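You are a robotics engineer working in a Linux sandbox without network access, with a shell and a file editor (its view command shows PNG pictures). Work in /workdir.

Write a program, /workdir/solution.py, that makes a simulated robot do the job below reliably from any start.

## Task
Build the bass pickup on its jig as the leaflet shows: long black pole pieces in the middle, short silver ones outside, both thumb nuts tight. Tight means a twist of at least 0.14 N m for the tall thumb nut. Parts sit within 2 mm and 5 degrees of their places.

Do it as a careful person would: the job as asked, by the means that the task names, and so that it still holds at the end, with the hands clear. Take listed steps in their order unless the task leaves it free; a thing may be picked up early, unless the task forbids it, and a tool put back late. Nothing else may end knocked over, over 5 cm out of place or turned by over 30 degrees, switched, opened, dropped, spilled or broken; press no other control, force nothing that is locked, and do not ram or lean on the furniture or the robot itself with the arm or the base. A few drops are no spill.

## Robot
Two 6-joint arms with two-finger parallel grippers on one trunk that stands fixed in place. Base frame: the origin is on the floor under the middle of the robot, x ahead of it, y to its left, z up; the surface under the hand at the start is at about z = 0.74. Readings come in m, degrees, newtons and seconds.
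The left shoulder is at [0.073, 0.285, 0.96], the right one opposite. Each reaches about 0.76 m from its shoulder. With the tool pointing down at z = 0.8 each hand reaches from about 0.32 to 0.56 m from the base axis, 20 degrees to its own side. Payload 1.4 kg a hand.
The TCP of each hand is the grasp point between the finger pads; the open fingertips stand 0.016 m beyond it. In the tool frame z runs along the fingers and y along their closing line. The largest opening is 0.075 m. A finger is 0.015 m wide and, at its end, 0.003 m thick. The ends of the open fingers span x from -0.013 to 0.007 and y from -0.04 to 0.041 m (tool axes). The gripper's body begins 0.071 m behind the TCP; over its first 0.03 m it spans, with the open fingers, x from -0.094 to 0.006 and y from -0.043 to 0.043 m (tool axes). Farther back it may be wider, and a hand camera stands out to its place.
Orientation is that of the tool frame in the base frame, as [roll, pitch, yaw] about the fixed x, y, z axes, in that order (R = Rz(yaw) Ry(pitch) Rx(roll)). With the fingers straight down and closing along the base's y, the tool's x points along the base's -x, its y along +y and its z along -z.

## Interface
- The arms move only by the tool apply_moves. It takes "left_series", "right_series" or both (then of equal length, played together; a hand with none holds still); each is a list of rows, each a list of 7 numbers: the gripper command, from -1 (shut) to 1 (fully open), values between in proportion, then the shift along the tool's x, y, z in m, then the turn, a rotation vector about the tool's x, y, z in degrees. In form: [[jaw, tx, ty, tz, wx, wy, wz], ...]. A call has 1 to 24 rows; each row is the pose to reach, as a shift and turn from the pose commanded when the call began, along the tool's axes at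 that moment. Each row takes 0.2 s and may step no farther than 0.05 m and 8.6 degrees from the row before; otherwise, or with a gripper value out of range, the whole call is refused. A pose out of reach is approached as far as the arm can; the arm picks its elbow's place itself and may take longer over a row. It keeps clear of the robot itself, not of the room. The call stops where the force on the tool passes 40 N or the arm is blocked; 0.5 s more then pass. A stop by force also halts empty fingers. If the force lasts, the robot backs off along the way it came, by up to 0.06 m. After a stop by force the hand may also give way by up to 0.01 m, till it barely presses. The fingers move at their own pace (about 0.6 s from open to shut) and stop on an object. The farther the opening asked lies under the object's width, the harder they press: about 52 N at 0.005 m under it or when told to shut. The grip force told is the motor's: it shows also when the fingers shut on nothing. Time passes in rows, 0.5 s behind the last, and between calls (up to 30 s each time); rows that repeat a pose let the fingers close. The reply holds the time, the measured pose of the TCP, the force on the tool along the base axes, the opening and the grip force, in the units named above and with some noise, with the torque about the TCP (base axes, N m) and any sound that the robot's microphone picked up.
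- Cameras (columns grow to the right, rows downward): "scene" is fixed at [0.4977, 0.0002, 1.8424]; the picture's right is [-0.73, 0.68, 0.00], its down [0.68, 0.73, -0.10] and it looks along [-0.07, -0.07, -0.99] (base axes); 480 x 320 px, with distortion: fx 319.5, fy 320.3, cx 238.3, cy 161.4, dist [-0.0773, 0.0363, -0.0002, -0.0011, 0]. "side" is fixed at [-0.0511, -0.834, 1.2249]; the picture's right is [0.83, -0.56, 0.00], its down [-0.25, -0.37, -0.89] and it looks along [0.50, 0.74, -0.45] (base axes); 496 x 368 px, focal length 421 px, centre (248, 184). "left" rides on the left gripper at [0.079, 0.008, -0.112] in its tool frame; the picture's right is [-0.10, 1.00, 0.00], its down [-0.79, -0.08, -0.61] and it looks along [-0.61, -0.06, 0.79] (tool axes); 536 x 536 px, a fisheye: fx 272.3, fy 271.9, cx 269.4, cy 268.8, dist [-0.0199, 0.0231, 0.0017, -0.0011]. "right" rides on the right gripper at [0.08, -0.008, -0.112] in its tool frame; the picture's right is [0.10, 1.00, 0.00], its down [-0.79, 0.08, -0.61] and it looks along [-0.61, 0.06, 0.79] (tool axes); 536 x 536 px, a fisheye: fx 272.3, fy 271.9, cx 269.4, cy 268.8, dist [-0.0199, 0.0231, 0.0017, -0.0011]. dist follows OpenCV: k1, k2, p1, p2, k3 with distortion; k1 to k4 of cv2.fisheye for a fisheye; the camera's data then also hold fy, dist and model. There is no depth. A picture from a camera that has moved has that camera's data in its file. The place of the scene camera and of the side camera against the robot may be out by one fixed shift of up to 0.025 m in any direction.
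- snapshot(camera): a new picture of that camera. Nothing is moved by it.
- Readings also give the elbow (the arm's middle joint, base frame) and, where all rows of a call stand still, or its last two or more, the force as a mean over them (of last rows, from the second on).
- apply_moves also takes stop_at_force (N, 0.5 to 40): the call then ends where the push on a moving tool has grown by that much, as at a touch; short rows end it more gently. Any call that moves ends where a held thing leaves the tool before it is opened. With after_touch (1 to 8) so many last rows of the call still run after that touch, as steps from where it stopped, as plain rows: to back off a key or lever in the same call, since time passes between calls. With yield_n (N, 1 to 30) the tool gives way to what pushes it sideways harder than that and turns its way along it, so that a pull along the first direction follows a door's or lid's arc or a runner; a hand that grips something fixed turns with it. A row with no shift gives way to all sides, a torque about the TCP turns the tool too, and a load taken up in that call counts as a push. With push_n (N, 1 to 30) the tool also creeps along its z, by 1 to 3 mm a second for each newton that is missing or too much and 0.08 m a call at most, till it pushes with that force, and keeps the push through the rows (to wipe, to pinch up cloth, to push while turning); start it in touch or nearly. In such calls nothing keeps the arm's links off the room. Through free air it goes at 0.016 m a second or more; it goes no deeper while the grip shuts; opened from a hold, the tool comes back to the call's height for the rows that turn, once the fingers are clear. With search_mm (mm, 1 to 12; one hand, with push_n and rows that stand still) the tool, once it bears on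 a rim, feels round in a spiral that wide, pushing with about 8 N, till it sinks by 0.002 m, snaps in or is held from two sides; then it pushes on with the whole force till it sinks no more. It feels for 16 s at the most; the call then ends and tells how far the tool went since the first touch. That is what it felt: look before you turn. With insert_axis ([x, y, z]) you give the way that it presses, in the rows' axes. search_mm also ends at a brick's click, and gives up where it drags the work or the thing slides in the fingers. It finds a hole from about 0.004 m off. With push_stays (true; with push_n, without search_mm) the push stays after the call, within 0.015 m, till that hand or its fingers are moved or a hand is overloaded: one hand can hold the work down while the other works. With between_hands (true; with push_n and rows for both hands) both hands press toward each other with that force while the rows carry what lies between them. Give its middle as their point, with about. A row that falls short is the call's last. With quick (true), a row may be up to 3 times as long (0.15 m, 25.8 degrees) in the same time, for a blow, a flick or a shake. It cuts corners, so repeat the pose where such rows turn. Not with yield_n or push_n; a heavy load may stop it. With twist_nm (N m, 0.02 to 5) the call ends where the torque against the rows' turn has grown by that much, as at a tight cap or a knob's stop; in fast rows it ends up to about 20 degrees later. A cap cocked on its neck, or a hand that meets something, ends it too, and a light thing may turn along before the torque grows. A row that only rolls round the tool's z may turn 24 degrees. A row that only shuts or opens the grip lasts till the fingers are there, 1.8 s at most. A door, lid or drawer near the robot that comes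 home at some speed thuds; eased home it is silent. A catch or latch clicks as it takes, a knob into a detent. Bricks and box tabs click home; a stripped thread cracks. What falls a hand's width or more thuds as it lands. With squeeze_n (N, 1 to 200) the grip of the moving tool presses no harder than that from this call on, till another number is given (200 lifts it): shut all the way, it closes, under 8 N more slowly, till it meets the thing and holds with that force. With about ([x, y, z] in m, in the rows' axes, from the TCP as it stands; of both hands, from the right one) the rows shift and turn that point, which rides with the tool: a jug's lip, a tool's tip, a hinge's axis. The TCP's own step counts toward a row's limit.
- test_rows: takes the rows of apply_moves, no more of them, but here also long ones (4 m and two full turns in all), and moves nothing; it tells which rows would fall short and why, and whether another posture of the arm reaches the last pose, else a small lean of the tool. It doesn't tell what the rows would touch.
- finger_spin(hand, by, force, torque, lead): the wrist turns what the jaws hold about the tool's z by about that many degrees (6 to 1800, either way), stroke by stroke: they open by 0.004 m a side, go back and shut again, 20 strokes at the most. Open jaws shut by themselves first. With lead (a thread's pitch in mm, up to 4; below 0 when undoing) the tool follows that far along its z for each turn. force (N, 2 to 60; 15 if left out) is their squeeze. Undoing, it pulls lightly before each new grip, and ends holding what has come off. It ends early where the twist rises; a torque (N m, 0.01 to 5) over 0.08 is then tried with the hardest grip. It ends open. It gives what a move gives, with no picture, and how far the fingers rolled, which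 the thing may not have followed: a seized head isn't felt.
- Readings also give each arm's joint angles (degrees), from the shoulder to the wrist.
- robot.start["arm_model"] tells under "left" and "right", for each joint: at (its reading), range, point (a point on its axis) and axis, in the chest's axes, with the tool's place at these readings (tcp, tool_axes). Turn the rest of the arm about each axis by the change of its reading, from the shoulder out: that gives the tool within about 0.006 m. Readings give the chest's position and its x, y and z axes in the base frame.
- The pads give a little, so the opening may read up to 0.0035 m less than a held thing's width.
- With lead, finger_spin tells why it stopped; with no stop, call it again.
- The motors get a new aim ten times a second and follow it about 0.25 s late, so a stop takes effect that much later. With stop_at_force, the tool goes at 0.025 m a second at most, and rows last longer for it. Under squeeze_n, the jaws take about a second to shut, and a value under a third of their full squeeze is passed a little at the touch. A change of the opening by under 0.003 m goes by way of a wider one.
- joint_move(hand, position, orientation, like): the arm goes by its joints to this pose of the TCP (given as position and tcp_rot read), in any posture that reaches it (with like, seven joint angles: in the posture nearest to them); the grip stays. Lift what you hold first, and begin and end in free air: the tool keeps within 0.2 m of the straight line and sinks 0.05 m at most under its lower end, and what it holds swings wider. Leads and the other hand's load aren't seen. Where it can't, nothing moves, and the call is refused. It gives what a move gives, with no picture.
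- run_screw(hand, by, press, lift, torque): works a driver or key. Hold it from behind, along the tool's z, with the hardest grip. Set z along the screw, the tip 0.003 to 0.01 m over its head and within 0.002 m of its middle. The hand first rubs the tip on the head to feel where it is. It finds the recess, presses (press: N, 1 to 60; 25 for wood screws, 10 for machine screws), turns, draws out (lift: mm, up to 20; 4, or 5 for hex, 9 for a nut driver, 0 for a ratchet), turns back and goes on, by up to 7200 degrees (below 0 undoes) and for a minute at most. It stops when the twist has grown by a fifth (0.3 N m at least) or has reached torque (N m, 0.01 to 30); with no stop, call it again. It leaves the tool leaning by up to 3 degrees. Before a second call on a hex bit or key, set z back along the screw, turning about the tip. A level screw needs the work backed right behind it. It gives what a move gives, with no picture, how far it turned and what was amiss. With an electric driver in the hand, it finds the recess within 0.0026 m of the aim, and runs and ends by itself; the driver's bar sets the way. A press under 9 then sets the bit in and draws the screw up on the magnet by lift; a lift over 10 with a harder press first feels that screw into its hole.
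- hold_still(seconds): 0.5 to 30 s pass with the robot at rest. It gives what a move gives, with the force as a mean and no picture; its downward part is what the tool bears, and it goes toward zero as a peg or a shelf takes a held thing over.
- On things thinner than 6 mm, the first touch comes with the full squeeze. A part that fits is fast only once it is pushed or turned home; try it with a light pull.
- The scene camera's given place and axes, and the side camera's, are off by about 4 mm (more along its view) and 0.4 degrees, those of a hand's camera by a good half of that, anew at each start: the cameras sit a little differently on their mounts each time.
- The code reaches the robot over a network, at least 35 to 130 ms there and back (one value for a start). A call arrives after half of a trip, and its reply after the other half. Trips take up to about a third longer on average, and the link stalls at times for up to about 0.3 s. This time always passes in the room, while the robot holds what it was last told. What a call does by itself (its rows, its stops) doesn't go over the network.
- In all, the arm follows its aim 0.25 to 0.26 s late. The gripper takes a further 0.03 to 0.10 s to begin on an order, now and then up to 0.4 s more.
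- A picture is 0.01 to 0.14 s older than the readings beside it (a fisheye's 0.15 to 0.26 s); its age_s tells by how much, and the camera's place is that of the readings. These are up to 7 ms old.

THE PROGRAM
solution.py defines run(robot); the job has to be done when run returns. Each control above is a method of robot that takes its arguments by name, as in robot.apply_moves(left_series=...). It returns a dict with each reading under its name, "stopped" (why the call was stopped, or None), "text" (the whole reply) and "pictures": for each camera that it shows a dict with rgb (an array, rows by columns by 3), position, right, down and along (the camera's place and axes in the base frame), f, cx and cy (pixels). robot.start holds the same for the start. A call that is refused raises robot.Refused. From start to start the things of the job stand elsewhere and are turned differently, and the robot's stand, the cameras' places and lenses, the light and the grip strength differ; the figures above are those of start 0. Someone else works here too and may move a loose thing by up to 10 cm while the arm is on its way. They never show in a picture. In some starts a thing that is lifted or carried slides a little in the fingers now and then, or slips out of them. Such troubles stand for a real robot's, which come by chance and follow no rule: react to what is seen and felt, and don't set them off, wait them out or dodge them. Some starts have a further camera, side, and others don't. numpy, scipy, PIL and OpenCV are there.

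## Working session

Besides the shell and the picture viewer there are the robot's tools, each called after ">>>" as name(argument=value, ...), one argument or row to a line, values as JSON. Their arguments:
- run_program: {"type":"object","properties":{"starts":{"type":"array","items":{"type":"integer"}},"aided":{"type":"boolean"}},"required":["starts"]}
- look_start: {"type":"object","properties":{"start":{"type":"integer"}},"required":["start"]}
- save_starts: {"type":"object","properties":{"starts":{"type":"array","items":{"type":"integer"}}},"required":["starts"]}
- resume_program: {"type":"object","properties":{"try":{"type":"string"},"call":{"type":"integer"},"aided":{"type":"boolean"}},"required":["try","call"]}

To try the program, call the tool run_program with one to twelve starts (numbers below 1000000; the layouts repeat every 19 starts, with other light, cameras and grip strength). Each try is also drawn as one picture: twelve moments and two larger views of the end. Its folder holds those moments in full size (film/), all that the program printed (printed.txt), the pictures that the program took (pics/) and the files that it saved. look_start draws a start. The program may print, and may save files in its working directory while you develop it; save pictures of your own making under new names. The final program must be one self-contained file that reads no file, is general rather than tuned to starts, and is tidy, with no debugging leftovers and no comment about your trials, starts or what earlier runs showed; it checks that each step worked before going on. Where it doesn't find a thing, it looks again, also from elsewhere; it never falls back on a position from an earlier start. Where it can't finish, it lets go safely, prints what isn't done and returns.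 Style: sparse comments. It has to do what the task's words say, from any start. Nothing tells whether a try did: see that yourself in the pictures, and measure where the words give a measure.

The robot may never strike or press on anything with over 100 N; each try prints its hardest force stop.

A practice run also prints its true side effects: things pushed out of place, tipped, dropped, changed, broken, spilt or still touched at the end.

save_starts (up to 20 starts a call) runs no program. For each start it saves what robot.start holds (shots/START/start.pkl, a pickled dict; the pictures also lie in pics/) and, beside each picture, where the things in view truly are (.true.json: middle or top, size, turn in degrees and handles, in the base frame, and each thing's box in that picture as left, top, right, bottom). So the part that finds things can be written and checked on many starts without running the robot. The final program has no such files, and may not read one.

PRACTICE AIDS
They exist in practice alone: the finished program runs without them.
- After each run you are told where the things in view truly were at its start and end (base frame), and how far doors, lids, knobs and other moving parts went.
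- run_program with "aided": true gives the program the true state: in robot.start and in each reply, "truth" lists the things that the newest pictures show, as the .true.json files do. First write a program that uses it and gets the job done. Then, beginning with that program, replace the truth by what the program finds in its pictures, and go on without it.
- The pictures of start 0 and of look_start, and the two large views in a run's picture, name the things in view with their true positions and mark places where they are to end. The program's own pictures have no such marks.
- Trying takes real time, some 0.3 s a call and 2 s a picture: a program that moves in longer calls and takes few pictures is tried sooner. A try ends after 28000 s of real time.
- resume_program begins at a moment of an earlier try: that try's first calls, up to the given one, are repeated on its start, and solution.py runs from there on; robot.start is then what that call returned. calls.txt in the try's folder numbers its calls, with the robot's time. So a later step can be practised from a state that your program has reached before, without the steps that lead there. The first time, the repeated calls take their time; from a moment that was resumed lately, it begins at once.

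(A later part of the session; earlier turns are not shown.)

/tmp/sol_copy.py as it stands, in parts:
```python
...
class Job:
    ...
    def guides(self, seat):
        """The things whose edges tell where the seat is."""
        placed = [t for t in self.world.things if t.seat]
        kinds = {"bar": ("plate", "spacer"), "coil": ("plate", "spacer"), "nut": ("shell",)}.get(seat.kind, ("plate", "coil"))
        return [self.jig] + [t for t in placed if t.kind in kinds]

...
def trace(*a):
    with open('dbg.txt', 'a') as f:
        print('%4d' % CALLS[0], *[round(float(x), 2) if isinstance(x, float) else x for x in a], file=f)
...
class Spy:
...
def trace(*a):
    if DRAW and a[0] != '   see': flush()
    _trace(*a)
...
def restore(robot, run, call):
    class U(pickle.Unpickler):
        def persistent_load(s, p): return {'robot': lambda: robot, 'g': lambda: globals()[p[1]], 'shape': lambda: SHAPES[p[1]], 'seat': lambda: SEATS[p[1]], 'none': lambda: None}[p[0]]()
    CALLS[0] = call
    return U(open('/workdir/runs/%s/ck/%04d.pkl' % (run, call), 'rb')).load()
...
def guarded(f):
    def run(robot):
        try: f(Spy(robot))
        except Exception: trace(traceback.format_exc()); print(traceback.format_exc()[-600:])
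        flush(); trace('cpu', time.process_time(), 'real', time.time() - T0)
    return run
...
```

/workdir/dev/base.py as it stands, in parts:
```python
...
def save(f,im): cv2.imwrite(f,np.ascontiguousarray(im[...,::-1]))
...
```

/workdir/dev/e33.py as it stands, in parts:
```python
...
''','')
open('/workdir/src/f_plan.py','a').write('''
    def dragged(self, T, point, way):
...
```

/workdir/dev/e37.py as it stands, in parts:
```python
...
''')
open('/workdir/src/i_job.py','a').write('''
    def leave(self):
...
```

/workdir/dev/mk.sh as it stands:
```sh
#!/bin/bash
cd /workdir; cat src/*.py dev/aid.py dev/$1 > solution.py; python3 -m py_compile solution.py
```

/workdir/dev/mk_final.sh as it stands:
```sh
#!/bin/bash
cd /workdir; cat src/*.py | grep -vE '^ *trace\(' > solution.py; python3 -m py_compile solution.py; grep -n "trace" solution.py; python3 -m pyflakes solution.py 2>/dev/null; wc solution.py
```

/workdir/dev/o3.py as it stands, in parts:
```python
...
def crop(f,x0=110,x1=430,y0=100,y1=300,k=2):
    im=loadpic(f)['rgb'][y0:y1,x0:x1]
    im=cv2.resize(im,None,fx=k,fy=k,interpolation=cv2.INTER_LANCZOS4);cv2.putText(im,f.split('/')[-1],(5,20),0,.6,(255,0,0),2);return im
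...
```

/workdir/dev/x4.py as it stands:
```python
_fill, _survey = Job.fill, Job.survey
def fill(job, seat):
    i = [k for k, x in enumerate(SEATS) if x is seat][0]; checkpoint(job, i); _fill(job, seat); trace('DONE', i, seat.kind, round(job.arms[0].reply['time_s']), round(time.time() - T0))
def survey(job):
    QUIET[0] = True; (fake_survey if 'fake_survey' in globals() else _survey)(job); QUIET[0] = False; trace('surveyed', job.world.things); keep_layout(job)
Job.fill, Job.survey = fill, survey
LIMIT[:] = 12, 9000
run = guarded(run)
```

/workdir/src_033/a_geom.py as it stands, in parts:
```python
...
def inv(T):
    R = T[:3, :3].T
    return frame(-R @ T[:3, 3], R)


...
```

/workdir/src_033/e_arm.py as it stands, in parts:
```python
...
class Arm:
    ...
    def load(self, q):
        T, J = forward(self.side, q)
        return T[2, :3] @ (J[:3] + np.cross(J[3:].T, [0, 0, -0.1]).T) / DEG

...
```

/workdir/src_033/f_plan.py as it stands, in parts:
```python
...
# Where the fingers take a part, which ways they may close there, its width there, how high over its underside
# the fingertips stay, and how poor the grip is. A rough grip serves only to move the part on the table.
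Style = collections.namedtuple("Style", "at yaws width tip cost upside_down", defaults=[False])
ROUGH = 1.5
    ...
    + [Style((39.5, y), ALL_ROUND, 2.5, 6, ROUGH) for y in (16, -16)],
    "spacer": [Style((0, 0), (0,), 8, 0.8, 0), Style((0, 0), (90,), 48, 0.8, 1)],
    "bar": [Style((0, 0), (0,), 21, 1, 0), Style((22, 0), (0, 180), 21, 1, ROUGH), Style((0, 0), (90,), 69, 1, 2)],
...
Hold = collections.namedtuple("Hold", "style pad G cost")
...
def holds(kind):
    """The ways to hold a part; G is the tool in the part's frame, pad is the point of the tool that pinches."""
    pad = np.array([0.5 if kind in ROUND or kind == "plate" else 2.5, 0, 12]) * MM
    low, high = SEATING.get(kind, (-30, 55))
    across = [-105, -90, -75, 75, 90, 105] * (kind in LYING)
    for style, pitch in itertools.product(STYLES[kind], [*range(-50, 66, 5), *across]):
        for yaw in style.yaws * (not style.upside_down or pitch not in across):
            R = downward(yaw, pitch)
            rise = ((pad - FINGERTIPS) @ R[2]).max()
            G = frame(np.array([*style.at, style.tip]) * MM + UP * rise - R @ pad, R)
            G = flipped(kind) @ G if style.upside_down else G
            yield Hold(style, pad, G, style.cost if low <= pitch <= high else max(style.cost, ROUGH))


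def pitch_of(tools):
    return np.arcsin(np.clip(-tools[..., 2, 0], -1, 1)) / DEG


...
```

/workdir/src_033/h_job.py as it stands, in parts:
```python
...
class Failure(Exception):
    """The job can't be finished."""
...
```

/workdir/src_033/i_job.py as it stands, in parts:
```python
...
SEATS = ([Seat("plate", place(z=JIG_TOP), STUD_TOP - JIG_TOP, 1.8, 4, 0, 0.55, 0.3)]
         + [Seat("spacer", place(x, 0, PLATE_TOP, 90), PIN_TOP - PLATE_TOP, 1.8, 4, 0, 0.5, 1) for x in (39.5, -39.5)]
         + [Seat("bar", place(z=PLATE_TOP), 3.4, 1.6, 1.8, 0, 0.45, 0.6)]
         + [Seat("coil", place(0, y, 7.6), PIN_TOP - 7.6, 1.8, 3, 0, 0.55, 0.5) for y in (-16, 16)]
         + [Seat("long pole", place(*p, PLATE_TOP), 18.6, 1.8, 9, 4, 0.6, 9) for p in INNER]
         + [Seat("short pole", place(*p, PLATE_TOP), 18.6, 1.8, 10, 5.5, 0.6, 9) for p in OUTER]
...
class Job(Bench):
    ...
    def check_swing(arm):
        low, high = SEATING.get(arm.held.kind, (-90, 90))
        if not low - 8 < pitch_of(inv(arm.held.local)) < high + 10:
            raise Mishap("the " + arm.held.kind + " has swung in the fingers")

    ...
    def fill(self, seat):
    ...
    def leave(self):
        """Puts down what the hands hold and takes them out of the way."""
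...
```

```bash
cd /workdir; python3 - <<'E'
p='src/f_plan.py'; s=open(p).read()
s=s.replace('''# the fingertips stay, and how poor the grip is. A rough grip serves only to move the part on the table.
Style = collections.namedtuple("Style", "at yaws width tip cost upside_down", defaults=[False])''',
'''# the fingertips stay, and how poor the grip is. A rough grip serves only to move the part on the table; so does one
# that is pitched beyond its limit, where the camera looks too flat to tell the part's distance from its guides.
Style = collections.namedtuple("Style", "at yaws width tip cost upside_down limit", defaults=[False, 90])''')
s=s.replace('Style((0, 0), (90,), 48, 0.8, 1)]','Style((0, 0), (90,), 48, 0.8, 1, limit=35)]')
s=s.replace('''            yield Hold(style, pad, G, style.cost if low <= pitch <= high else max(style.cost, ROUGH))''',
'''            yield Hold(style, pad, G, style.cost if low <= pitch <= min(high, style.limit) else max(style.cost, ROUGH))''')
open(p,'w').write(s)
x=open('dev/x4.py').read()
x=x.replace("i = [k for k, x in enumerate(SEATS) if x is seat][0]; checkpoint","i = [k for k, x in enumerate(SEATS) if x is seat][0]\n    if i == 4: raise Failure('enough')\n    checkpoint").replace('12, 9000','4, 720')
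open('dev/x10.py','w').write(x)
E
diff -r src src_033; cd dev; ./mk.sh x10.py; cat x10.py; head -3 ../runs/034_start239/calls.txt
```

```text
diff -r src/f_plan.py src_033/f_plan.py
12,14c12,13
< # the fingertips stay, and how poor the grip is. A rough grip serves only to move the part on the table; so does one
< # that is pitched beyond its limit, where the camera looks too flat to tell the part's distance from its guides.
< Style = collections.namedtuple("Style", "at yaws width tip cost upside_down limit", defaults=[False, 90])
---
> # the fingertips stay, and how poor the grip is. A rough grip serves only to move the part on the table.
> Style = collections.namedtuple("Style", "at yaws width tip cost upside_down", defaults=[False])
19c18
<     "spacer": [Style((0, 0), (0,), 8, 0.8, 0), Style((0, 0), (90,), 48, 0.8, 1, limit=35)],
---
>     "spacer": [Style((0, 0), (0,), 8, 0.8, 0), Style((0, 0), (90,), 48, 0.8, 1)],
51c50
<             yield Hold(style, pad, G, style.cost if low <= pitch <= min(high, style.limit) else max(style.cost, ROUGH))
---
>             yield Hold(style, pad, G, style.cost if low <= pitch <= high else max(style.cost, ROUGH))
_fill, _survey = Job.fill, Job.survey
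def fill(job, seat):
    i = [k for k, x in enumerate(SEATS) if x is seat][0]
    if i == 4: raise Failure('enough')
    checkpoint(job, i); _fill(job, seat); trace('DONE', i, seat.kind, round(job.arms[0].reply['time_s']), round(time.time() - T0))
def survey(job):
    QUIET[0] = True; (fake_survey if 'fake_survey' in globals() else _survey)(job); QUIET[0] = False; trace('surveyed', job.world.things); keep_layout(job)
Job.fill, Job.survey = fill, survey
LIMIT[:] = 4, 720
run = guarded(run)
1 3.4 s apply_moves
2 6.8 s apply_moves
3 10.7 s apply_moves
```

>>> resume_program(
  try="034_start239",
  call=1,
)

```text
start 239: the program ran to its end; ended at 3 s after 0 calls; force stops 0; side effects: none; picture: runs/035_start239/film.png
truly, at the start (base frame, m): pickup base plate middle [0.533, 0.456, 0.749], turned 113.0 degrees; ferrite bar middle [0.65, -0.083, 0.743], turned -89.0 degrees; maple spacer middle [0.594, 0.245, 0.757], turned 3.0 degrees; pickup coil middle [0.398, 0.168, 0.746], turned 78.0 degrees; maple spacer middle [0.597, 0.18, 0.757], turned 3.0 degrees; pickup coil middle [0.572, 0.065, 0.746], turned -113.0 degrees; short pole piece middle [0.364, -0.11, 0.757], turned -95.0 degrees; long pole piece middle [0.361, -0.139, 0.759], turned -95.0 degrees; long pole piece middle [0.356, -0.199, 0.759], turned -95.0 degrees; short pole piece middle [0.358, -0.169, 0.757], turned -95.0 degrees; short pole piece middle [0.395, -0.142, 0.757], turned -95.0 degrees; long pole piece middle [0.419, 0.005, 0.754], turned -9.0 degrees; long pole piece middle [0.392, -0.172, 0.759], turned -95.0 degrees; short pole piece middle [0.39, -0.202, 0.757], turned -95.0 degrees; pickup shell middle [0.602, -0.234, 0.751], turned -75.0 degrees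; tall thumb nut middle [0.42, -0.339, 0.754], turned 50.0 degrees
truly, at the end (base frame, m): pickup base plate middle [0.533, 0.456, 0.749], turned 113.0 degrees; ferrite bar middle [0.65, -0.083, 0.743], turned -89.0 degrees; maple spacer middle [0.594, 0.245, 0.757], turned 3.0 degrees; pickup coil middle [0.398, 0.168, 0.746], turned 78.0 degrees; maple spacer middle [0.597, 0.18, 0.757], turned 3.0 degrees; pickup coil middle [0.572, 0.065, 0.746], turned -113.0 degrees; short pole piece middle [0.364, -0.11, 0.757], turned -95.0 degrees; long pole piece middle [0.361, -0.139, 0.759], turned -95.0 degrees; long pole piece middle [0.356, -0.199, 0.759], turned -95.0 degrees; short pole piece middle [0.358, -0.169, 0.757], turned -95.0 degrees; short pole piece middle [0.395, -0.142, 0.757], turned -95.0 degrees; long pole piece middle [0.419, 0.005, 0.754], turned -9.0 degrees; long pole piece middle [0.392, -0.172, 0.759], turned -95.0 degrees; short pole piece middle [0.39, -0.202, 0.757], turned -95.0 degrees; pickup shell middle [0.602, -0.234, 0.751], turned -75.0 degrees; tall thumb nut middle [0.42, -0.339, 0.754], turned 50.0 degrees
Traceback (most recent call last):
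  File "solution.py", line 2564, in run
    try: f(Spy(robot))
         ~^^^^^^^^^^^^
  File "solution.py", line 2452, in run
    job = Job(robot)
  File "solution.py", line 1666, in __init__
    self.arms = [Arm(robot, self.world, name) for name in SIDE]
                 ~~~^^^^^^^^^^^^^^^^^^^^^^^^^
  File "solution.py", line 852, in __init__
    view = View(robot.start["pictures"][name])
                ~~~~~~~~~~~~~~~~~~~~~~~^^^^^^
KeyError: 'left'
```

>>> resume_program(
  try="034_start239",
  call=0,
)

```text
refused: call: 1 to 2457 in that try
```

```bash
cd /workdir; grep -hE "way|DONE|sits|MISHAP|centre|tap|rake|cpu" runs/036_start239/dbg.txt | cut -c1-200
```

```text
grep: runs/036_start239/dbg.txt: No such file or directory
```

>>> save_starts(
  starts=[239],
)

```text
shots/239: start.pkl, pics/000_scene.true.json, pics/000_right.true.json, pics/000_left.true.json, pics/000_side.true.json
```

```bash
cd /workdir/dev; cat >> x10.py <<'E'
_run = run
def run(robot):
    first = pickle.load(open('/workdir/shots/239/start.pkl', 'rb'))
    spy = Spy(robot); spy.start = first
    class Proxy:
        start = first
        def __getattr__(s, name): return getattr(robot, name)
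    _run(Proxy())
E
./mk.sh x10.py; ls -la /workdir/shots/239/start.pkl; grep -n "def park" -A14 ../src/h_job.py; grep -n "def send" -A34 ../src/e_arm.py; grep -n "def __init__" -A24 ../src/e_arm.py; grep -n "def take" -A30 ../src/e_arm.py; head -8 ../runs/034_start239/calls.txt
```

```text
-rw-r--r-- 1 agent agent 2737493 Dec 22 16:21 /workdir/shots/239/start.pkl
59:    def park(self, arm):
60-        self.cross(arm, self.rest(arm))
61-
62-    def aimed(self, arm, point, yaw, pitch, distance, off=0.4):
63-        """The tool's frame that has the point in the free part of its camera's picture."""
64-        R = downward(yaw, pitch)
65-        return frame(point - R @ (arm.mount.local[:3, 3] + distance * np.array([-np.sin(off), 0, np.cos(off)])), R)
66-
67-    def view_from(self, arm, spot, yaw, pitch, distance):
68-        for lean in range(pitch, 60, 3):
69-            T = self.aimed(arm, np.array([*spot[:2], TABLE]), yaw, lean, distance)
70-            if arm.margin(T) > 6:
71-                break
72-        return self.visit(arm, T)
73-
179:    def send(self, rows, opening=None, **options):
180-        """Sends joint angles, a row for each. Gives the reason if the robot stopped."""
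181-        self.opening = self.opening if opening is None else opening
182-        rows = np.clip(rows, LOWEST - [0, 0, 8, 0, 0, 0], HIGHEST)
183-        way = [self.sent]
184-        for q in rows:
185-            x = untwist(inv(forward(self.side, way[-1])[0]) @ forward(self.side, q)[0])
186-            size = max(norm(x[:3]) / 0.048, norm(x[3:]) / (8.4 * DEG))
187-            way += [q] if size < 1 else list(np.linspace(way[-1], q, int(np.abs(q - way[-1]).max() / 1.5) + 3)[1:])
188-        for i in range(1, len(way), 24):
189-            back = inv(forward(self.side, self.sent)[0])
190-            moves = [untwist(back @ forward(self.side, q)[0]) / np.array([1] * 3 + [DEG] * 3) for q in way[i:i + 24]]
191-            self.sent = way[i + len(moves) - 1]
192-            stopped = self.call([[self.jaw(), *map(float, move)] for move in moves], **options)
193-            if stopped:
194-                return stopped
195-
196-    def jaw(self):
197-        return float(np.clip(self.opening / 0.0375 - 1, -1, 1))
198-
199-    def play(self, rows, opening=None):
200-        stopped = self.send(rows, opening)
201-        if stopped:
202-            raise Mishap(stopped.split(";")[0])
203-
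204-    def steps(self, waypoints):
205-        """Rows that lead through the waypoints, in steps that the robot takes."""
206-        way = np.array([self.sent, *waypoints])
207-        legs = [np.linspace(a, b, int(np.abs(b - a).max() / 3) + 2)[:-1] for a, b in zip(way, way[1:])]
208-        way = np.vstack(legs + [way[-1]])
209-        frames = [forward(self.side, q)[0] for q in way]
210-        x = np.array([untwist(inv(a) @ b) for a, b in zip(frames, frames[1:])])
211-        cost = np.maximum(np.linalg.norm(x[:, :3], axis=1) / 0.042, np.linalg.norm(x[:, 3:], axis=1) / (8 * DEG))
212-        done = np.r_[0, np.cumsum(cost + 1e-9)]
213-        at = np.linspace(0, done[-1], int(done[-1]) + 2)[1:]
73:    def __init__(self, robot, world, name):
74-        self.robot, self.world, self.name, self.side = robot, world, name, SIDE[name]
75-        self.error = ARM_ERRORS[0].copy()
76-        self.at = world.allot(self, np.diag(ARM_ERRORS[1] ** 2))
77-        self.friction, self.extra = np.array([FRICTION, FRICTION]), np.zeros((2, 6))
78-        self.q, self.held, self.hold, self.opening, self.mounted = None, None, None, 0.075, False
79-        self.troubles = []
80-        ahead = frame((0.43, -0.3 * self.side, 0.8), downward(0))
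81-        self.locate(inverse(self.side, ahead))
82-        world.assume(self.pose, shifted(ahead, [1.5 * MM, 0, 0]), sigmas(1.4, 1.2, 1.4, 99, 99, 99))
83-        self.q = None
84-        self.take(robot.start)
85-        self.sent = self.q.copy()
86-        view = View(robot.start["pictures"][name])
87-        self.mount = Frame(world, inv(read_pose(robot.start, name)) @ view.T, spread(2.3, 2.3, 0.15, 0.15))
88-        self.mount.parent = self
89-
90-    def correct(self, change):
91-        self.error = self.error + change
92-        self.locate(self.q)
93-
94-    def locate(self, q):
95-        self.q = q
96-        by_error = np.c_[np.eye(6), np.diag(self.load(q)), np.eye(6)]
97-        at_shoulder = frame(shoulder(self.side))
108:    def take(self, reply):
109-        self.reply, self.width = reply, reply[self.name + "_gripper_width"]
110-        q = np.array(reply[self.name + "_joint angles"], float)[[0, 1, 3, 4, 5, 6]]
111-        T, J = forward(self.side, q)
112-        weight = 1 / (np.array([0.1] * 3 + [0.04] * 3) * UNITS)
113-        A, miss = J * weight[:, None], untwist(inv(T) @ read_pose(reply, self.name)) * weight
114-        q += np.linalg.solve(A.T @ A + np.eye(6) / 0.04 ** 2, A.T @ miss)
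115-        if self.q is not None:
116-            moved, P, i = q - self.q, self.world.P, np.arange(self.at.start, self.at.stop)
117-            self.error[12:18] = np.clip(self.error[12:18] - moved * (np.abs(moved) > 0.06), -BACKLASH, BACKLASH)
118-            keep = np.where(np.abs(moved) > 2 * BACKLASH + 0.1, 0, 0.8)
119-            P[i[12:18]] *= keep[:, None]
120-            P[:, i[12:18]] *= keep
121-            P[i[12:18], i[12:18]] += (0.3 * BACKLASH + 0.02) ** 2
122-            P[i[:6], i[:6]] += 0.006 ** 2 * (np.abs(moved) + np.abs(moved).mean())
123-        self.locate(q)
124-
125-    def ideal(self, T):
126-        return inverse(self.side, inv(self.base) @ T)
127-
128-    def angles(self, T):
129-        """The joint readings at which the tool truly is at T."""
130-        q = self.ideal(T)
131-        return q - self.error[:6] - self.error[6:12] * self.load(q)
132-
133-    def margin(self, T):
134-        """Degrees to the nearest joint limit, or about as many to the robot's stand."""
135-        q = self.ideal(T) - self.error[:6]
136-        x, y, z = np.moveaxis(T[..., :3, :3] @ HAND_CORNERS.T + T[..., :3, 3:], -2, 0)
137-        clear = np.max([x - STAND[0], np.abs(y) - STAND[1], z - STAND[2]], 0).min(-1)
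138-        return np.minimum(np.minimum(q - LOWEST, HIGHEST - q).min(-1), clear / (2 * MM))
1 3.4 s apply_moves
2 6.8 s apply_moves
3 10.7 s apply_moves
4 10.8 s snapshot
5 13.8 s apply_moves
6 13.9 s snapshot
7 18.3 s apply_moves
8 18.4 s snapshot
```

```bash
cd /workdir/dev; python3 - <<'E'
x=open('x10.py').read()
x=x.replace("        def __getattr__(s, name): return getattr(robot, name)","""        done = False
        def apply_moves(s, **k):
            if s.done: return robot.apply_moves(**k)
            s.done = True; return dict({'stopped': None, 'text': ''}, **robot.start)
        def __getattr__(s, name): return getattr(robot, name)""")
open('x10.py','w').write(x)
E
./mk.sh x10.py
```

```text
(no output)
```

>>> resume_program(
  try="034_start239",
  call=1,
)

```text
start 239: the program ran to its end; ended at 391 s after 303 calls; force stops 0; side effects: none; picture: runs/037_start239/film.png
truly, at the start (base frame, m): pickup base plate middle [0.533, 0.456, 0.749], turned 113.0 degrees; ferrite bar middle [0.65, -0.083, 0.743], turned -89.0 degrees; maple spacer middle [0.594, 0.245, 0.757], turned 3.0 degrees; pickup coil middle [0.398, 0.168, 0.746], turned 78.0 degrees; maple spacer middle [0.597, 0.18, 0.757], turned 3.0 degrees; pickup coil middle [0.572, 0.065, 0.746], turned -113.0 degrees; short pole piece middle [0.364, -0.11, 0.757], turned -95.0 degrees; long pole piece middle [0.361, -0.139, 0.759], turned -95.0 degrees; long pole piece middle [0.356, -0.199, 0.759], turned -95.0 degrees; short pole piece middle [0.358, -0.169, 0.757], turned -95.0 degrees; short pole piece middle [0.395, -0.142, 0.757], turned -95.0 degrees; long pole piece middle [0.419, 0.005, 0.754], turned -9.0 degrees; long pole piece middle [0.392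, -0.172, 0.759], turned -95.0 degrees; short pole piece middle [0.39, -0.202, 0.757], turned -95.0 degrees; pickup shell middle [0.602, -0.234, 0.751], turned -75.0 degrees; tall thumb nut middle [0.42, -0.339, 0.754], turned 50.0 degrees
truly, at the end (base frame, m): pickup base plate middle [0.5, 0.02, 0.769], turned 90.0 degrees; ferrite bar middle [0.5, 0.021, 0.765], turned -90.0 degrees; maple spacer middle [0.5, 0.06, 0.765], turned -90.0 degrees; pickup coil middle [0.398, 0.168, 0.746], turned 78.0 degrees; maple spacer middle [0.5, -0.019, 0.765], turned -90.0 degrees; pickup coil middle [0.572, 0.065, 0.746], turned -113.0 degrees; short pole piece middle [0.364, -0.11, 0.757], turned -95.0 degrees; long pole piece middle [0.361, -0.139, 0.759], turned -95.0 degrees; long pole piece middle [0.356, -0.199, 0.759], turned -95.0 degrees; short pole piece middle [0.358, -0.169, 0.757], turned -95.0 degrees; short pole piece middle [0.395, -0.142, 0.757], turned -95.0 degrees; long pole piece middle [0.419, 0.005, 0.754], turned -9.0 degrees; long pole piece middle [0.392, -0.172, 0.759], turned -95.0 degrees; short pole piece middle [0.39, -0.202, 0.757], turned -95.0 degrees; pickup shell middle [0.602, -0.234, 0.751], turned -75.0 degrees; tall thumb nut middle [0.42, -0.339, 0.754], turned 50.0 degrees
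trying again: the spacer is not in its seat
giving up: enough
not done: coil, coil, long pole, long pole, long pole, long pole, short pole, short pole, short pole, short pole, shell, nut, nut
```

```bash
cd /workdir; ls -d runs/03[5-9]*; grep -hE "way|DONE|sits|MISHAP|centre|tap|rake|cpu" $(ls -d runs/03[5-9]* | tail -1)/dbg.txt | cut -c1-200
```

```text
runs/035_start239
runs/037_start239
  35 way plate(529,458,0.1,114,0.3) <left w34@39 p20 y0 o48 c1.3> <left w34@39 p20 y0 o48 c0.7> False
  72 tap [ 0.95  0.45 -8.02  0.38 -0.06 -0.  ] True
  76 sits plate [0.65 0.66] [0.77 0.26 0.8 ] [0.81 0.39 1.2 ]
  76 DONE 0 plate 124 167
  77 way spacer(592,247,14.0,94,0.4) <left w48@0 p30 y180 o62 c0.6> <left w48@0 p30 y0 o62 c1.2> False
 103 tap [ 1.51  2.45 -4.2  -3.22 -2.39 -0.18] False
 119 tap [ 0.88  1.36 -0.13 -1.69 -1.31 -1.57] False
 135 tap [ 0.53  0.39 -0.49  0.86 -1.72 -1.36] False
 149 tap [ 0.24 -0.23 -1.27 -0.41 -0.82 -1.2 ] False
 157 tap [-1.13  0.22 -1.27  0.15 -0.41 -1.23] False
 165 tap [ 0.45  2.24 -0.46  1.34 -0.99 -1.3 ] False
 173 tap [ 1.52 -1.54 -2.11  0.86 -1.34 -0.7 ] True
 178 sits spacer [0.13 0.67] [-0.33  0.47  9.6 ] [-0.2   1.65 11.87]
 182 sits spacer [0.27 0.57] [-0.55 -2.65 12.72] [-0.26  0.39 16.69]
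 182 MISHAP the spacer is not in its seat
 182 way spacer(500,61,36.0,179,19.5) <left w8@0 p20 y180 o22 c0.7> <left w8@0 p20 y180 o22 c0.9> False
 203 tap [-0.3   0.25 -3.94 -0.05  0.38  0.03] True
 207 sits spacer [0.75 0.75] [-0.45 -0.27  0.44] [-0.43 -0.17  0.64]
 207 DONE 1 spacer 262 408
 208 way spacer(597,184,13.9,94,0.4) <left w48@0 p35 y180 o62 c0.8> <left w48@0 p35 y0 o62 c1.8> False
 230 tap [ 0.45  0.17 -3.93  0.91 -0.42 -0.41] True
 234 sits spacer [0.68 0.68] [-0.35 -1.23 -4.81] [-0.18 -0.25 -4.18]
 234 DONE 2 spacer 294 460
 235 way bar(650,-81,-0.2,91,0.1) <right w69@0 p40 y180 o75 c2.0> <right w69@0 p40 y180 o75 c1.0> (array([ 0.36, -0.02]), np.float64(150.0))
 261 way bar(360,-26,-0.3,-31,0.0) <left w21@0 p25 y0 o35 c0.3> <left w21@0 p25 y180 o35 c1.4> False
 288 tap [-0.18 -0.6  -3.53 -0.29  0.56  0.14] True
 291 centre 0.35282207
 297 centre 0.023244858
 299 sits bar [0.6  0.71] [ 1.26 -0.04 -1.59] [1.43 0.02 0.22]
 299 DONE 3 bar 380 594
 304 cpu 31.91 real 601.31
```

```bash
cd /workdir; awk '$1>=77 && $1<=135' runs/037_start239/dbg.txt | cut -c1-170; python3 -c "
import json,numpy as np,glob,os
for run in ('034_start239','037_start239'):
  out=[]
  for f in sorted(glob.glob(f'runs/{run}/pics/*_left.json'),key=lambda f:int(os.path.basename(f).split('_')[0])):
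    n=int(os.path.basename(f).split('_')[0])
    if 95<n<(170 if '034' in run else 330):
        j=json.load(open(f)); out.append((n,round(np.degrees(np.arccos(-j['along'][2]))-37.8)))
  print(run,out)
from PIL import Image, ImageDraw
fs=[f for f in sorted(glob.glob('runs/037_start239/pics/*_left.png'),key=lambda f:int(os.path.basename(f).split('_')[0])) if 105<int(os.path.basename(f).split('_')[0])][:12]
W=Image.new('RGB',(4*400,3*400))
for i,f in enumerate(fs):
    im=Image.open(f).crop((138,110,398,370)).resize((400,400),Image.LANCZOS)
    ImageDraw.Draw(im).text((4,4),os.path.basename(f),fill=(255,0,0))
    W.paste(im,(i%4*400,i//4*400))
W.save('/tmp/m239b.png')"
```

```text
  77 way spacer(592,247,14.0,94,0.4) <left w48@0 p30 y180 o62 c0.6> <left w48@0 p30 y0 o62 c1.2> False
  82    see 80 l tray:0.62(1.4,0.2) spacer:0.82(0.7,0.2)
  85    see 82 l tray:0.59(1.1,0.1) spacer:0.70(0.5,0.1)
  88    see 85 l tray:0.59(2.3,0.2) spacer:0.54(0.3,0.1)
  90    see 88 l tray:0.57(2.3,0.2) spacer:0.46(0.2,0.0)
  92    see 90 l tray*:0.58(4.8,0.4) spacer:0.47(0.2,0.1)
  93    see 92 l tray:0.57(4.1,0.3) spacer:0.45(0.1,0.0)
  93 grasp [-0.11  0.53  0.25  0.13  0.24 -0.03]
  94 width 47.2
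  99    see 96 l spacer**:0.60(14.2,22.0)
 101    see 99 l jig:0.57(0.8,0.1) plate:0.59(0.3,0.1) spacer*:0.50(5.7,2.0)
 101    see 101 l jig:0.53(0.8,0.0) plate:0.50(0.1,0.1) spacer**:0.61(8.0,4.0)
 101 aim [ 2.13  0.29 -3.15 -3.26 -2.58 -0.14] [-1.86 -1.24  3.19  2.64  2.45  0.14]
 103    see 103 l jig:0.54(0.3,0.1) plate:0.54(0.1,0.1) spacer:0.53(1.9,0.1)
 103 tap [ 1.51  2.45 -4.2  -3.22 -2.39 -0.18] False
 105    see 105 l jig:0.56(0.7,0.1) plate:0.59(0.1,0.1) spacer*:0.68(1.0,2.0)
 105 aim [-0.38  3.54  2.   -5.07 -1.66 -0.06] [-0.7  -6.67  1.04  4.28  2.1   0.06]
 107    see 107 l jig:0.50(0.3,0.1) plate:0.55(0.1,0.1) spacer:0.49(0.6,0.1)
 107 aim [-3.05  1.28  7.   -1.88 -0.46 -1.22] [ 1.08 -1.3  -1.04  1.74  1.43  1.22]
 109    see 109 l jig:0.56(1.0,0.1) plate:0.59(0.1,0.0) spacer:0.40(0.3,0.1)
 109 aim [ 0.05 -0.62  2.57 -2.53 -1.43 -1.11] [-2.    1.71  0.81  2.17  1.93  1.11]
 111    see 111 l jig:0.54(0.6,0.1) plate:0.56(0.1,0.0) spacer:0.43(0.0,0.1)
 111 aim [-1.16  0.8   4.33 -2.03 -0.47 -1.8 ] [-0.85 -0.82  0.07  1.8   1.09  1.8 ]
 113    see 113 l jig:0.54(0.4,0.1) plate:0.57(0.1,0.0) spacer:0.41(0.2,0.0)
 113 aim [-1.61  0.3   3.26 -2.3  -0.34 -1.66] [0.81 0.   0.52 2.   0.81 1.66]
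 115    see 115 l jig:0.56(0.5,0.1) plate:0.58(0.1,0.0) spacer:0.45(0.1,0.0)
 115 aim [-0.69  0.22  3.31 -2.3  -0.8  -1.3 ] [-1.06  0.16  0.5   2.    1.33  1.3 ]
 119    see 119 l jig:0.56(1.3,0.2) plate:0.55(0.0,0.0) spacer:0.50(0.2,0.0)
 119 tap [ 0.88  1.36 -0.13 -1.69 -1.31 -1.57] False
 121    see 121 l jig:0.55(0.2,0.0) plate:0.54(0.1,0.0) spacer:0.52(0.2,0.0)
 121 aim [ 1.08  1.5  -0.06 -1.62 -1.38 -1.56] [-2.12 -3.01  1.9   1.35  1.53  1.56]
 123    see 123 l jig:0.52(2.1,0.3) plate:0.58(0.1,0.0) spacer:0.51(0.3,0.1)
 123 aim [-3.75 -0.06  8.04 -1.4   0.09 -1.62] [ 1.75  1.51 -1.47  1.36  0.96  1.62]
 125    see 125 l jig:0.54(0.8,0.1) plate:0.54(0.1,0.0) spacer:0.53(0.3,0.1)
 125 aim [-0.07  0.75  3.07 -1.16 -0.84 -1.8 ] [-2.14 -0.95  0.6   1.04  1.34  1.8 ]
 127    see 127 l jig:0.55(0.6,0.1) plate:0.55(0.1,0.0) spacer:0.46(0.4,0.0)
 127 aim [-2.81 -0.34  3.56 -1.56 -0.14 -1.55] [3.   1.32 0.39 1.39 0.63 1.55]
 129    see 129 l jig:0.56(0.7,0.1) plate:0.56(0.0,0.0) spacer**:0.70(1.3,2.2)
 129 aim [-1.23  2.36  4.18  1.21 -0.79 -1.66] [-0.62 -3.98  0.13 -0.9   1.43  1.66]
 131    see 131 l jig:0.57(0.2,0.0) plate:0.59(0.0,0.0) spacer:0.58(0.3,0.2)
 131 aim [-0.83  0.45  4.26  0.36 -1.02 -1.35] [-1.48 -0.14  0.1  -0.19  1.69  1.35]
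 135    see 135 l jig:0.55(1.2,0.1) plate:0.53(0.2,0.1) spacer:0.59(0.1,0.0)
 135 tap [ 0.53  0.39 -0.49  0.86 -1.72 -1.36] False
034_start239 [(97, 29), (99, 29), (102, 29), (106, 31), (110, 30), (112, 30), (117, 30), (121, 54), (123, 57), (125, 56), (127, 56), (132, 60), (136, 34), (139, 34), (142, 34), (146, 34), (150, 34), (153, 37), (155, 37), (157, 38), (160, 38), (162, 38), (165, 38), (169, 37)]
037_start239 [(98, 29), (100, 29), (103, 29), (107, 30), (109, 30), (111, 30), (116, 30), (119, 54), (122, 57), (124, 57), (126, 57), (128, 60), (130, 60), (133, 60), (135, 60), (137, 60), (141, 61), (144, 61), (146, 61), (148, 61), (150, 61), (152, 61), (154, 60), (159, 61), (161, 61), (163, 61), (165, 61), (167, 60), (170, 60), (174, 60), (176, 60), (178, 60), (183, 61), (185, 61), (187, 61), (191, 62), (193, 62), (196, 61), (200, 61), (206, 63), (208, 13), (210, 21), (213, 19), (216, 20), (218, 21), (220, 21), (223, 21), (226, 19), (228, 19), (231, 19), (233, 19), (237, 19), (241, 34), (244, 34), (246, 34), (249, 34), (252, 34), (255, 37), (258, 37), (260, 38), (262, 38), (266, 37), (300, 24), (302, 23), (305, 24), (307, 24), (309, 23), (313, 23), (316, 27), (318, 26), (320, 26), (322, 26), (324, 26), (327, 27)]
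```

View /tmp/m239b.png

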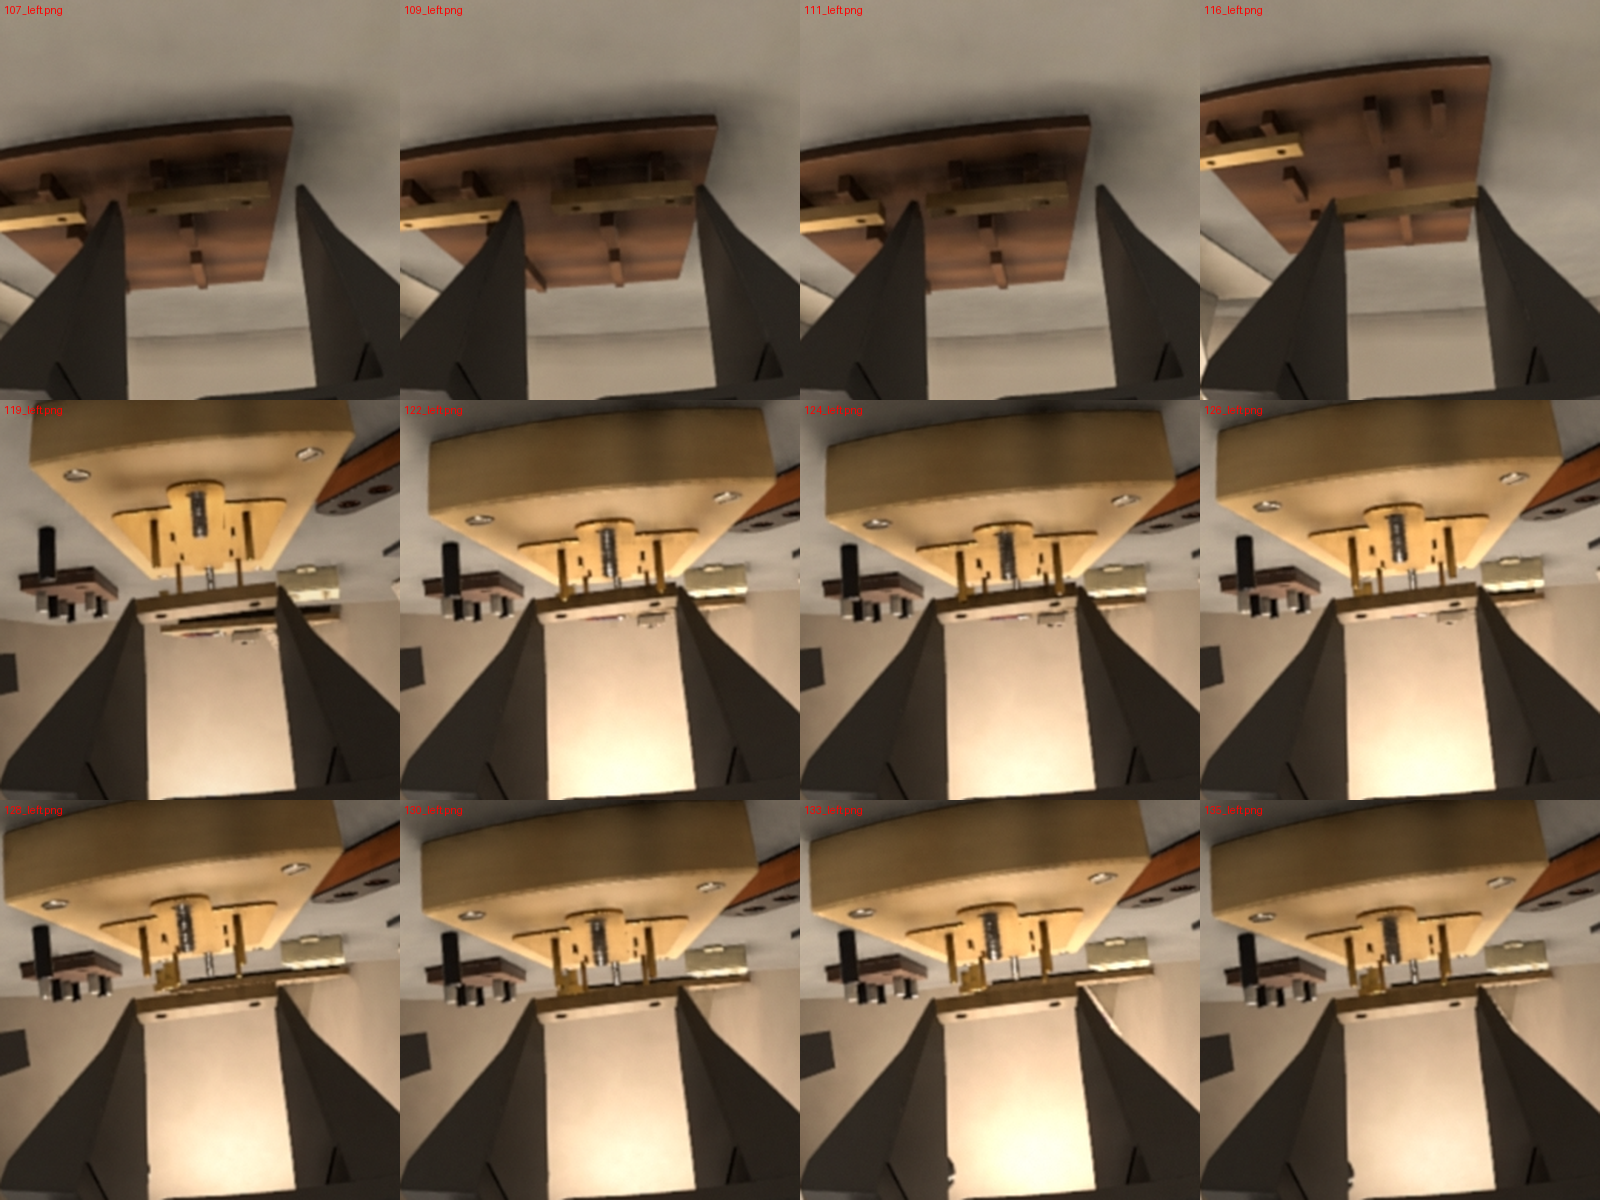

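```bash
cd /workdir; python3 - <<'E'
p='src/i_job.py'; s=open(p).read()
s=s.replace("pitch_of(inv(arm.held.local)) < high + 10:","pitch_of(inv(arm.held.local)) < min(high, arm.hold.style.limit) + 10:")
open(p,'w').write(s)
open('dev/x11.py','w').write('''LIMIT[:] = 4, 400
def run(robot):
    job, i = restore(robot, '037_start239', 76)
    for k in (1, 2):
        job.fill(SEATS[k]); trace('DONE', k)
    job.leave()
run = guarded(run)
''')
E
diff src/i_job.py src_033/i_job.py; ls runs/037_start239/ck; sed -n '74,78p' runs/037_start239/calls.txt; cd dev; ./mk.sh x11.py
```

```text
298c298
<         if not low - 8 < pitch_of(inv(arm.held.local)) < min(high, arm.hold.style.limit) + 10:
---
>         if not low - 8 < pitch_of(inv(arm.held.local)) < high + 10:
0035.pkl
0076.pkl
0207.pkl
0234.pkl
74 122.7 s apply_moves
75 124.3 s apply_moves
76 124.5 s snapshot
77 126.3 s apply_moves
78 130.2 s apply_moves
```

>>> resume_program(
  try="037_start239",
  call=76,
)

```text
start 239: the program ran to its end; ended at 371 s after 180 calls; force stops 0; side effects: none; picture: runs/038_start239/film.png
truly, at the start (base frame, m): pickup base plate middle [0.533, 0.456, 0.749], turned 113.0 degrees; ferrite bar middle [0.65, -0.083, 0.743], turned -89.0 degrees; maple spacer middle [0.594, 0.245, 0.757], turned 3.0 degrees; pickup coil middle [0.398, 0.168, 0.746], turned 78.0 degrees; maple spacer middle [0.597, 0.18, 0.757], turned 3.0 degrees; pickup coil middle [0.572, 0.065, 0.746], turned -113.0 degrees; short pole piece middle [0.364, -0.11, 0.757], turned -95.0 degrees; long pole piece middle [0.361, -0.139, 0.759], turned -95.0 degrees; long pole piece middle [0.356, -0.199, 0.759], turned -95.0 degrees; short pole piece middle [0.358, -0.169, 0.757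], turned -95.0 degrees; short pole piece middle [0.395, -0.142, 0.757], turned -95.0 degrees; long pole piece middle [0.419, 0.005, 0.754], turned -9.0 degrees; long pole piece middle [0.392, -0.172, 0.759], turned -95.0 degrees; short pole piece middle [0.39, -0.202, 0.757], turned -95.0 degrees; pickup shell middle [0.602, -0.234, 0.751], turned -75.0 degrees; tall thumb nut middle [0.42, -0.339, 0.754], turned 50.0 degrees
truly, at the end (base frame, m): pickup base plate middle [0.5, 0.02, 0.769], turned 90.0 degrees; ferrite bar middle [0.65, -0.083, 0.743], turned -89.0 degrees; maple spacer middle [0.5, 0.06, 0.765], turned -89.0 degrees; pickup coil middle [0.398, 0.168, 0.746], turned 78.0 degrees; maple spacer middle [0.473, 0.215, 0.744], turned 166.0 degrees; pickup coil middle [0.572, 0.065, 0.746], turned -113.0 degrees; short pole piece middle [0.364, -0.11, 0.757], turned -95.0 degrees; long pole piece middle [0.361, -0.139, 0.759], turned -95.0 degrees; long pole piece middle [0.356, -0.199, 0.759], turned -95.0 degrees; short pole piece middle [0.358, -0.169, 0.757], turned -95.0 degrees; short pole piece middle [0.395, -0.142, 0.757], turned -95.0 degrees; long pole piece middle [0.419, 0.005, 0.754], turned -9.0 degrees; long pole piece middle [0.392, -0.172, 0.759], turned -95.0 degrees; short pole piece middle [0.39, -0.202, 0.757], turned -95.0 degrees; pickup shell middle [0.602, -0.234, 0.751], turned -75.0 degrees; tall thumb nut middle [0.42, -0.339, 0.754], turned 50.0 degrees
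trying again: the spacer has swung in the fingers
trying again: the spacer is not where it was
opening)
    ~~~~~~~~~^^^^^^^^^^^^^^^^^^^^^^^^^^^^^^^^^^^^^^^^^^^^^^^^^^^^^^
  File "solution.py", line 966, in play
    stopped = self.send(rows, opening)
  File "solution.py", line 958, in send
    stopped = self.call([[self.jaw(), *map(float, move)] for move in moves], **options)
  File "solution.py", line 913, in call
    reply = self.robot.apply_moves(**{self.name + "_series": series}, **options)
  File "solution.py", line 2480, in call
    if time.time() - T0 > LIMIT[1]: raise SystemError('too long')
                                    ^^^^^^^^^^^^^^^^^^^^^^^^^^^^^
SystemError: too long
```

```bash
cd /workdir; d=$(ls -d runs/03[5-9]* | tail -1); echo $d; grep -hE "way|DONE|sits|MISHAP|tap|cpu|spacer\*" $d/dbg.txt | cut -c1-200; cd dev; ./mk_final.sh; diff ../solution.py ../final_033.py; awk 'length>120' ../solution.py | wc -l
```

```text
runs/038_start239
  77 way spacer(592,247,14.0,94,0.4) <left w48@0 p30 y180 o62 c0.6> <left w48@0 p30 y0 o62 c1.2> False
 100 tap [ 0.44  0.11 -4.14  0.83 -0.59 -0.3 ] True
 104 sits spacer [0.82 0.85] [-0.11  0.38 -0.8 ] [-0.06  0.6  -0.28]
 104 DONE 1
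 105 way spacer(596,182,13.9,94,0.4) <left w48@0 p35 y180 o62 c0.8> <left w48@0 p35 y0 o62 c1.8> False
 117    see 117 l spacer*:0.50(7.8,18.6)
 117 MISHAP the spacer has swung in the fingers
 126    see 121 l jig:0.73(1.0,0.1) spacer**:0.82(11.2,3.6)
 126 way spacer(504,178,4.0,1,90.0) <left w48@0 p90 y0 o62 c0.1> <left w48@0 p90 y0 o62 c0.0> (array([0.46, 0.23]), np.float64(150.0))
 156 MISHAP the spacer is not where it was
 177    see 176 l spacer*:0.63(7.2,8.6)
 177 way spacer(471,218,1.8,158,90.1) <left w48@0 p-90 y0 o62 c0.0> <left w48@0 p-90 y0 o62 c0.0> (array([0.46, 0.23]), np.float64(150.0))
 215    see 214 l spacer*:0.63(6.7,10.0)
 215 way spacer(469,215,1.5,159,90.2) <left w48@0 p-90 y0 o62 c0.0> <left w48@0 p-90 y0 o62 c0.0> (array([0.46, 0.23]), np.float64(150.0))
 256    see 255 l spacer*:0.63(6.3,10.3)
 256 way spacer(472,213,2.1,158,90.1) <left w48@0 p-90 y0 o62 c0.0> <left w48@0 p-90 y0 o62 c0.0> (array([0.46, 0.23]), np.float64(150.0))
    job.fill(SEATS[k]); trace('DONE', k)
    return self.move(thing, way, via)
    self.pick(thing, way.take)
 256 cpu 24.38 real 403.63
  2441  14916 117483 solution.py
1094,1096c1094,1095
< # the fingertips stay, and how poor the grip is. A rough grip serves only to move the part on the table; so does one
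< # that is pitched beyond its limit, where the camera looks too flat to tell the part's distance from its guides.
< Style = collections.namedtuple("Style", "at yaws width tip cost upside_down limit", defaults=[False, 90])
---
> # the fingertips stay, and how poor the grip is. A rough grip serves only to move the part on the table.
> Style = collections.namedtuple("Style", "at yaws width tip cost upside_down", defaults=[False])
1101c1100
<     "spacer": [Style((0, 0), (0,), 8, 0.8, 0), Style((0, 0), (90,), 48, 0.8, 1, limit=35)],
---
>     "spacer": [Style((0, 0), (0,), 8, 0.8, 0), Style((0, 0), (90,), 48, 0.8, 1)],
1133c1132
<             yield Hold(style, pad, G, style.cost if low <= pitch <= min(high, style.limit) else max(style.cost, ROUGH))
---
>             yield Hold(style, pad, G, style.cost if low <= pitch <= high else max(style.cost, ROUGH))
2119c2118
<         if not low - 8 < pitch_of(inv(arm.held.local)) < min(high, arm.hold.style.limit) + 10:
---
>         if not low - 8 < pitch_of(inv(arm.held.local)) < high + 10:
0
```

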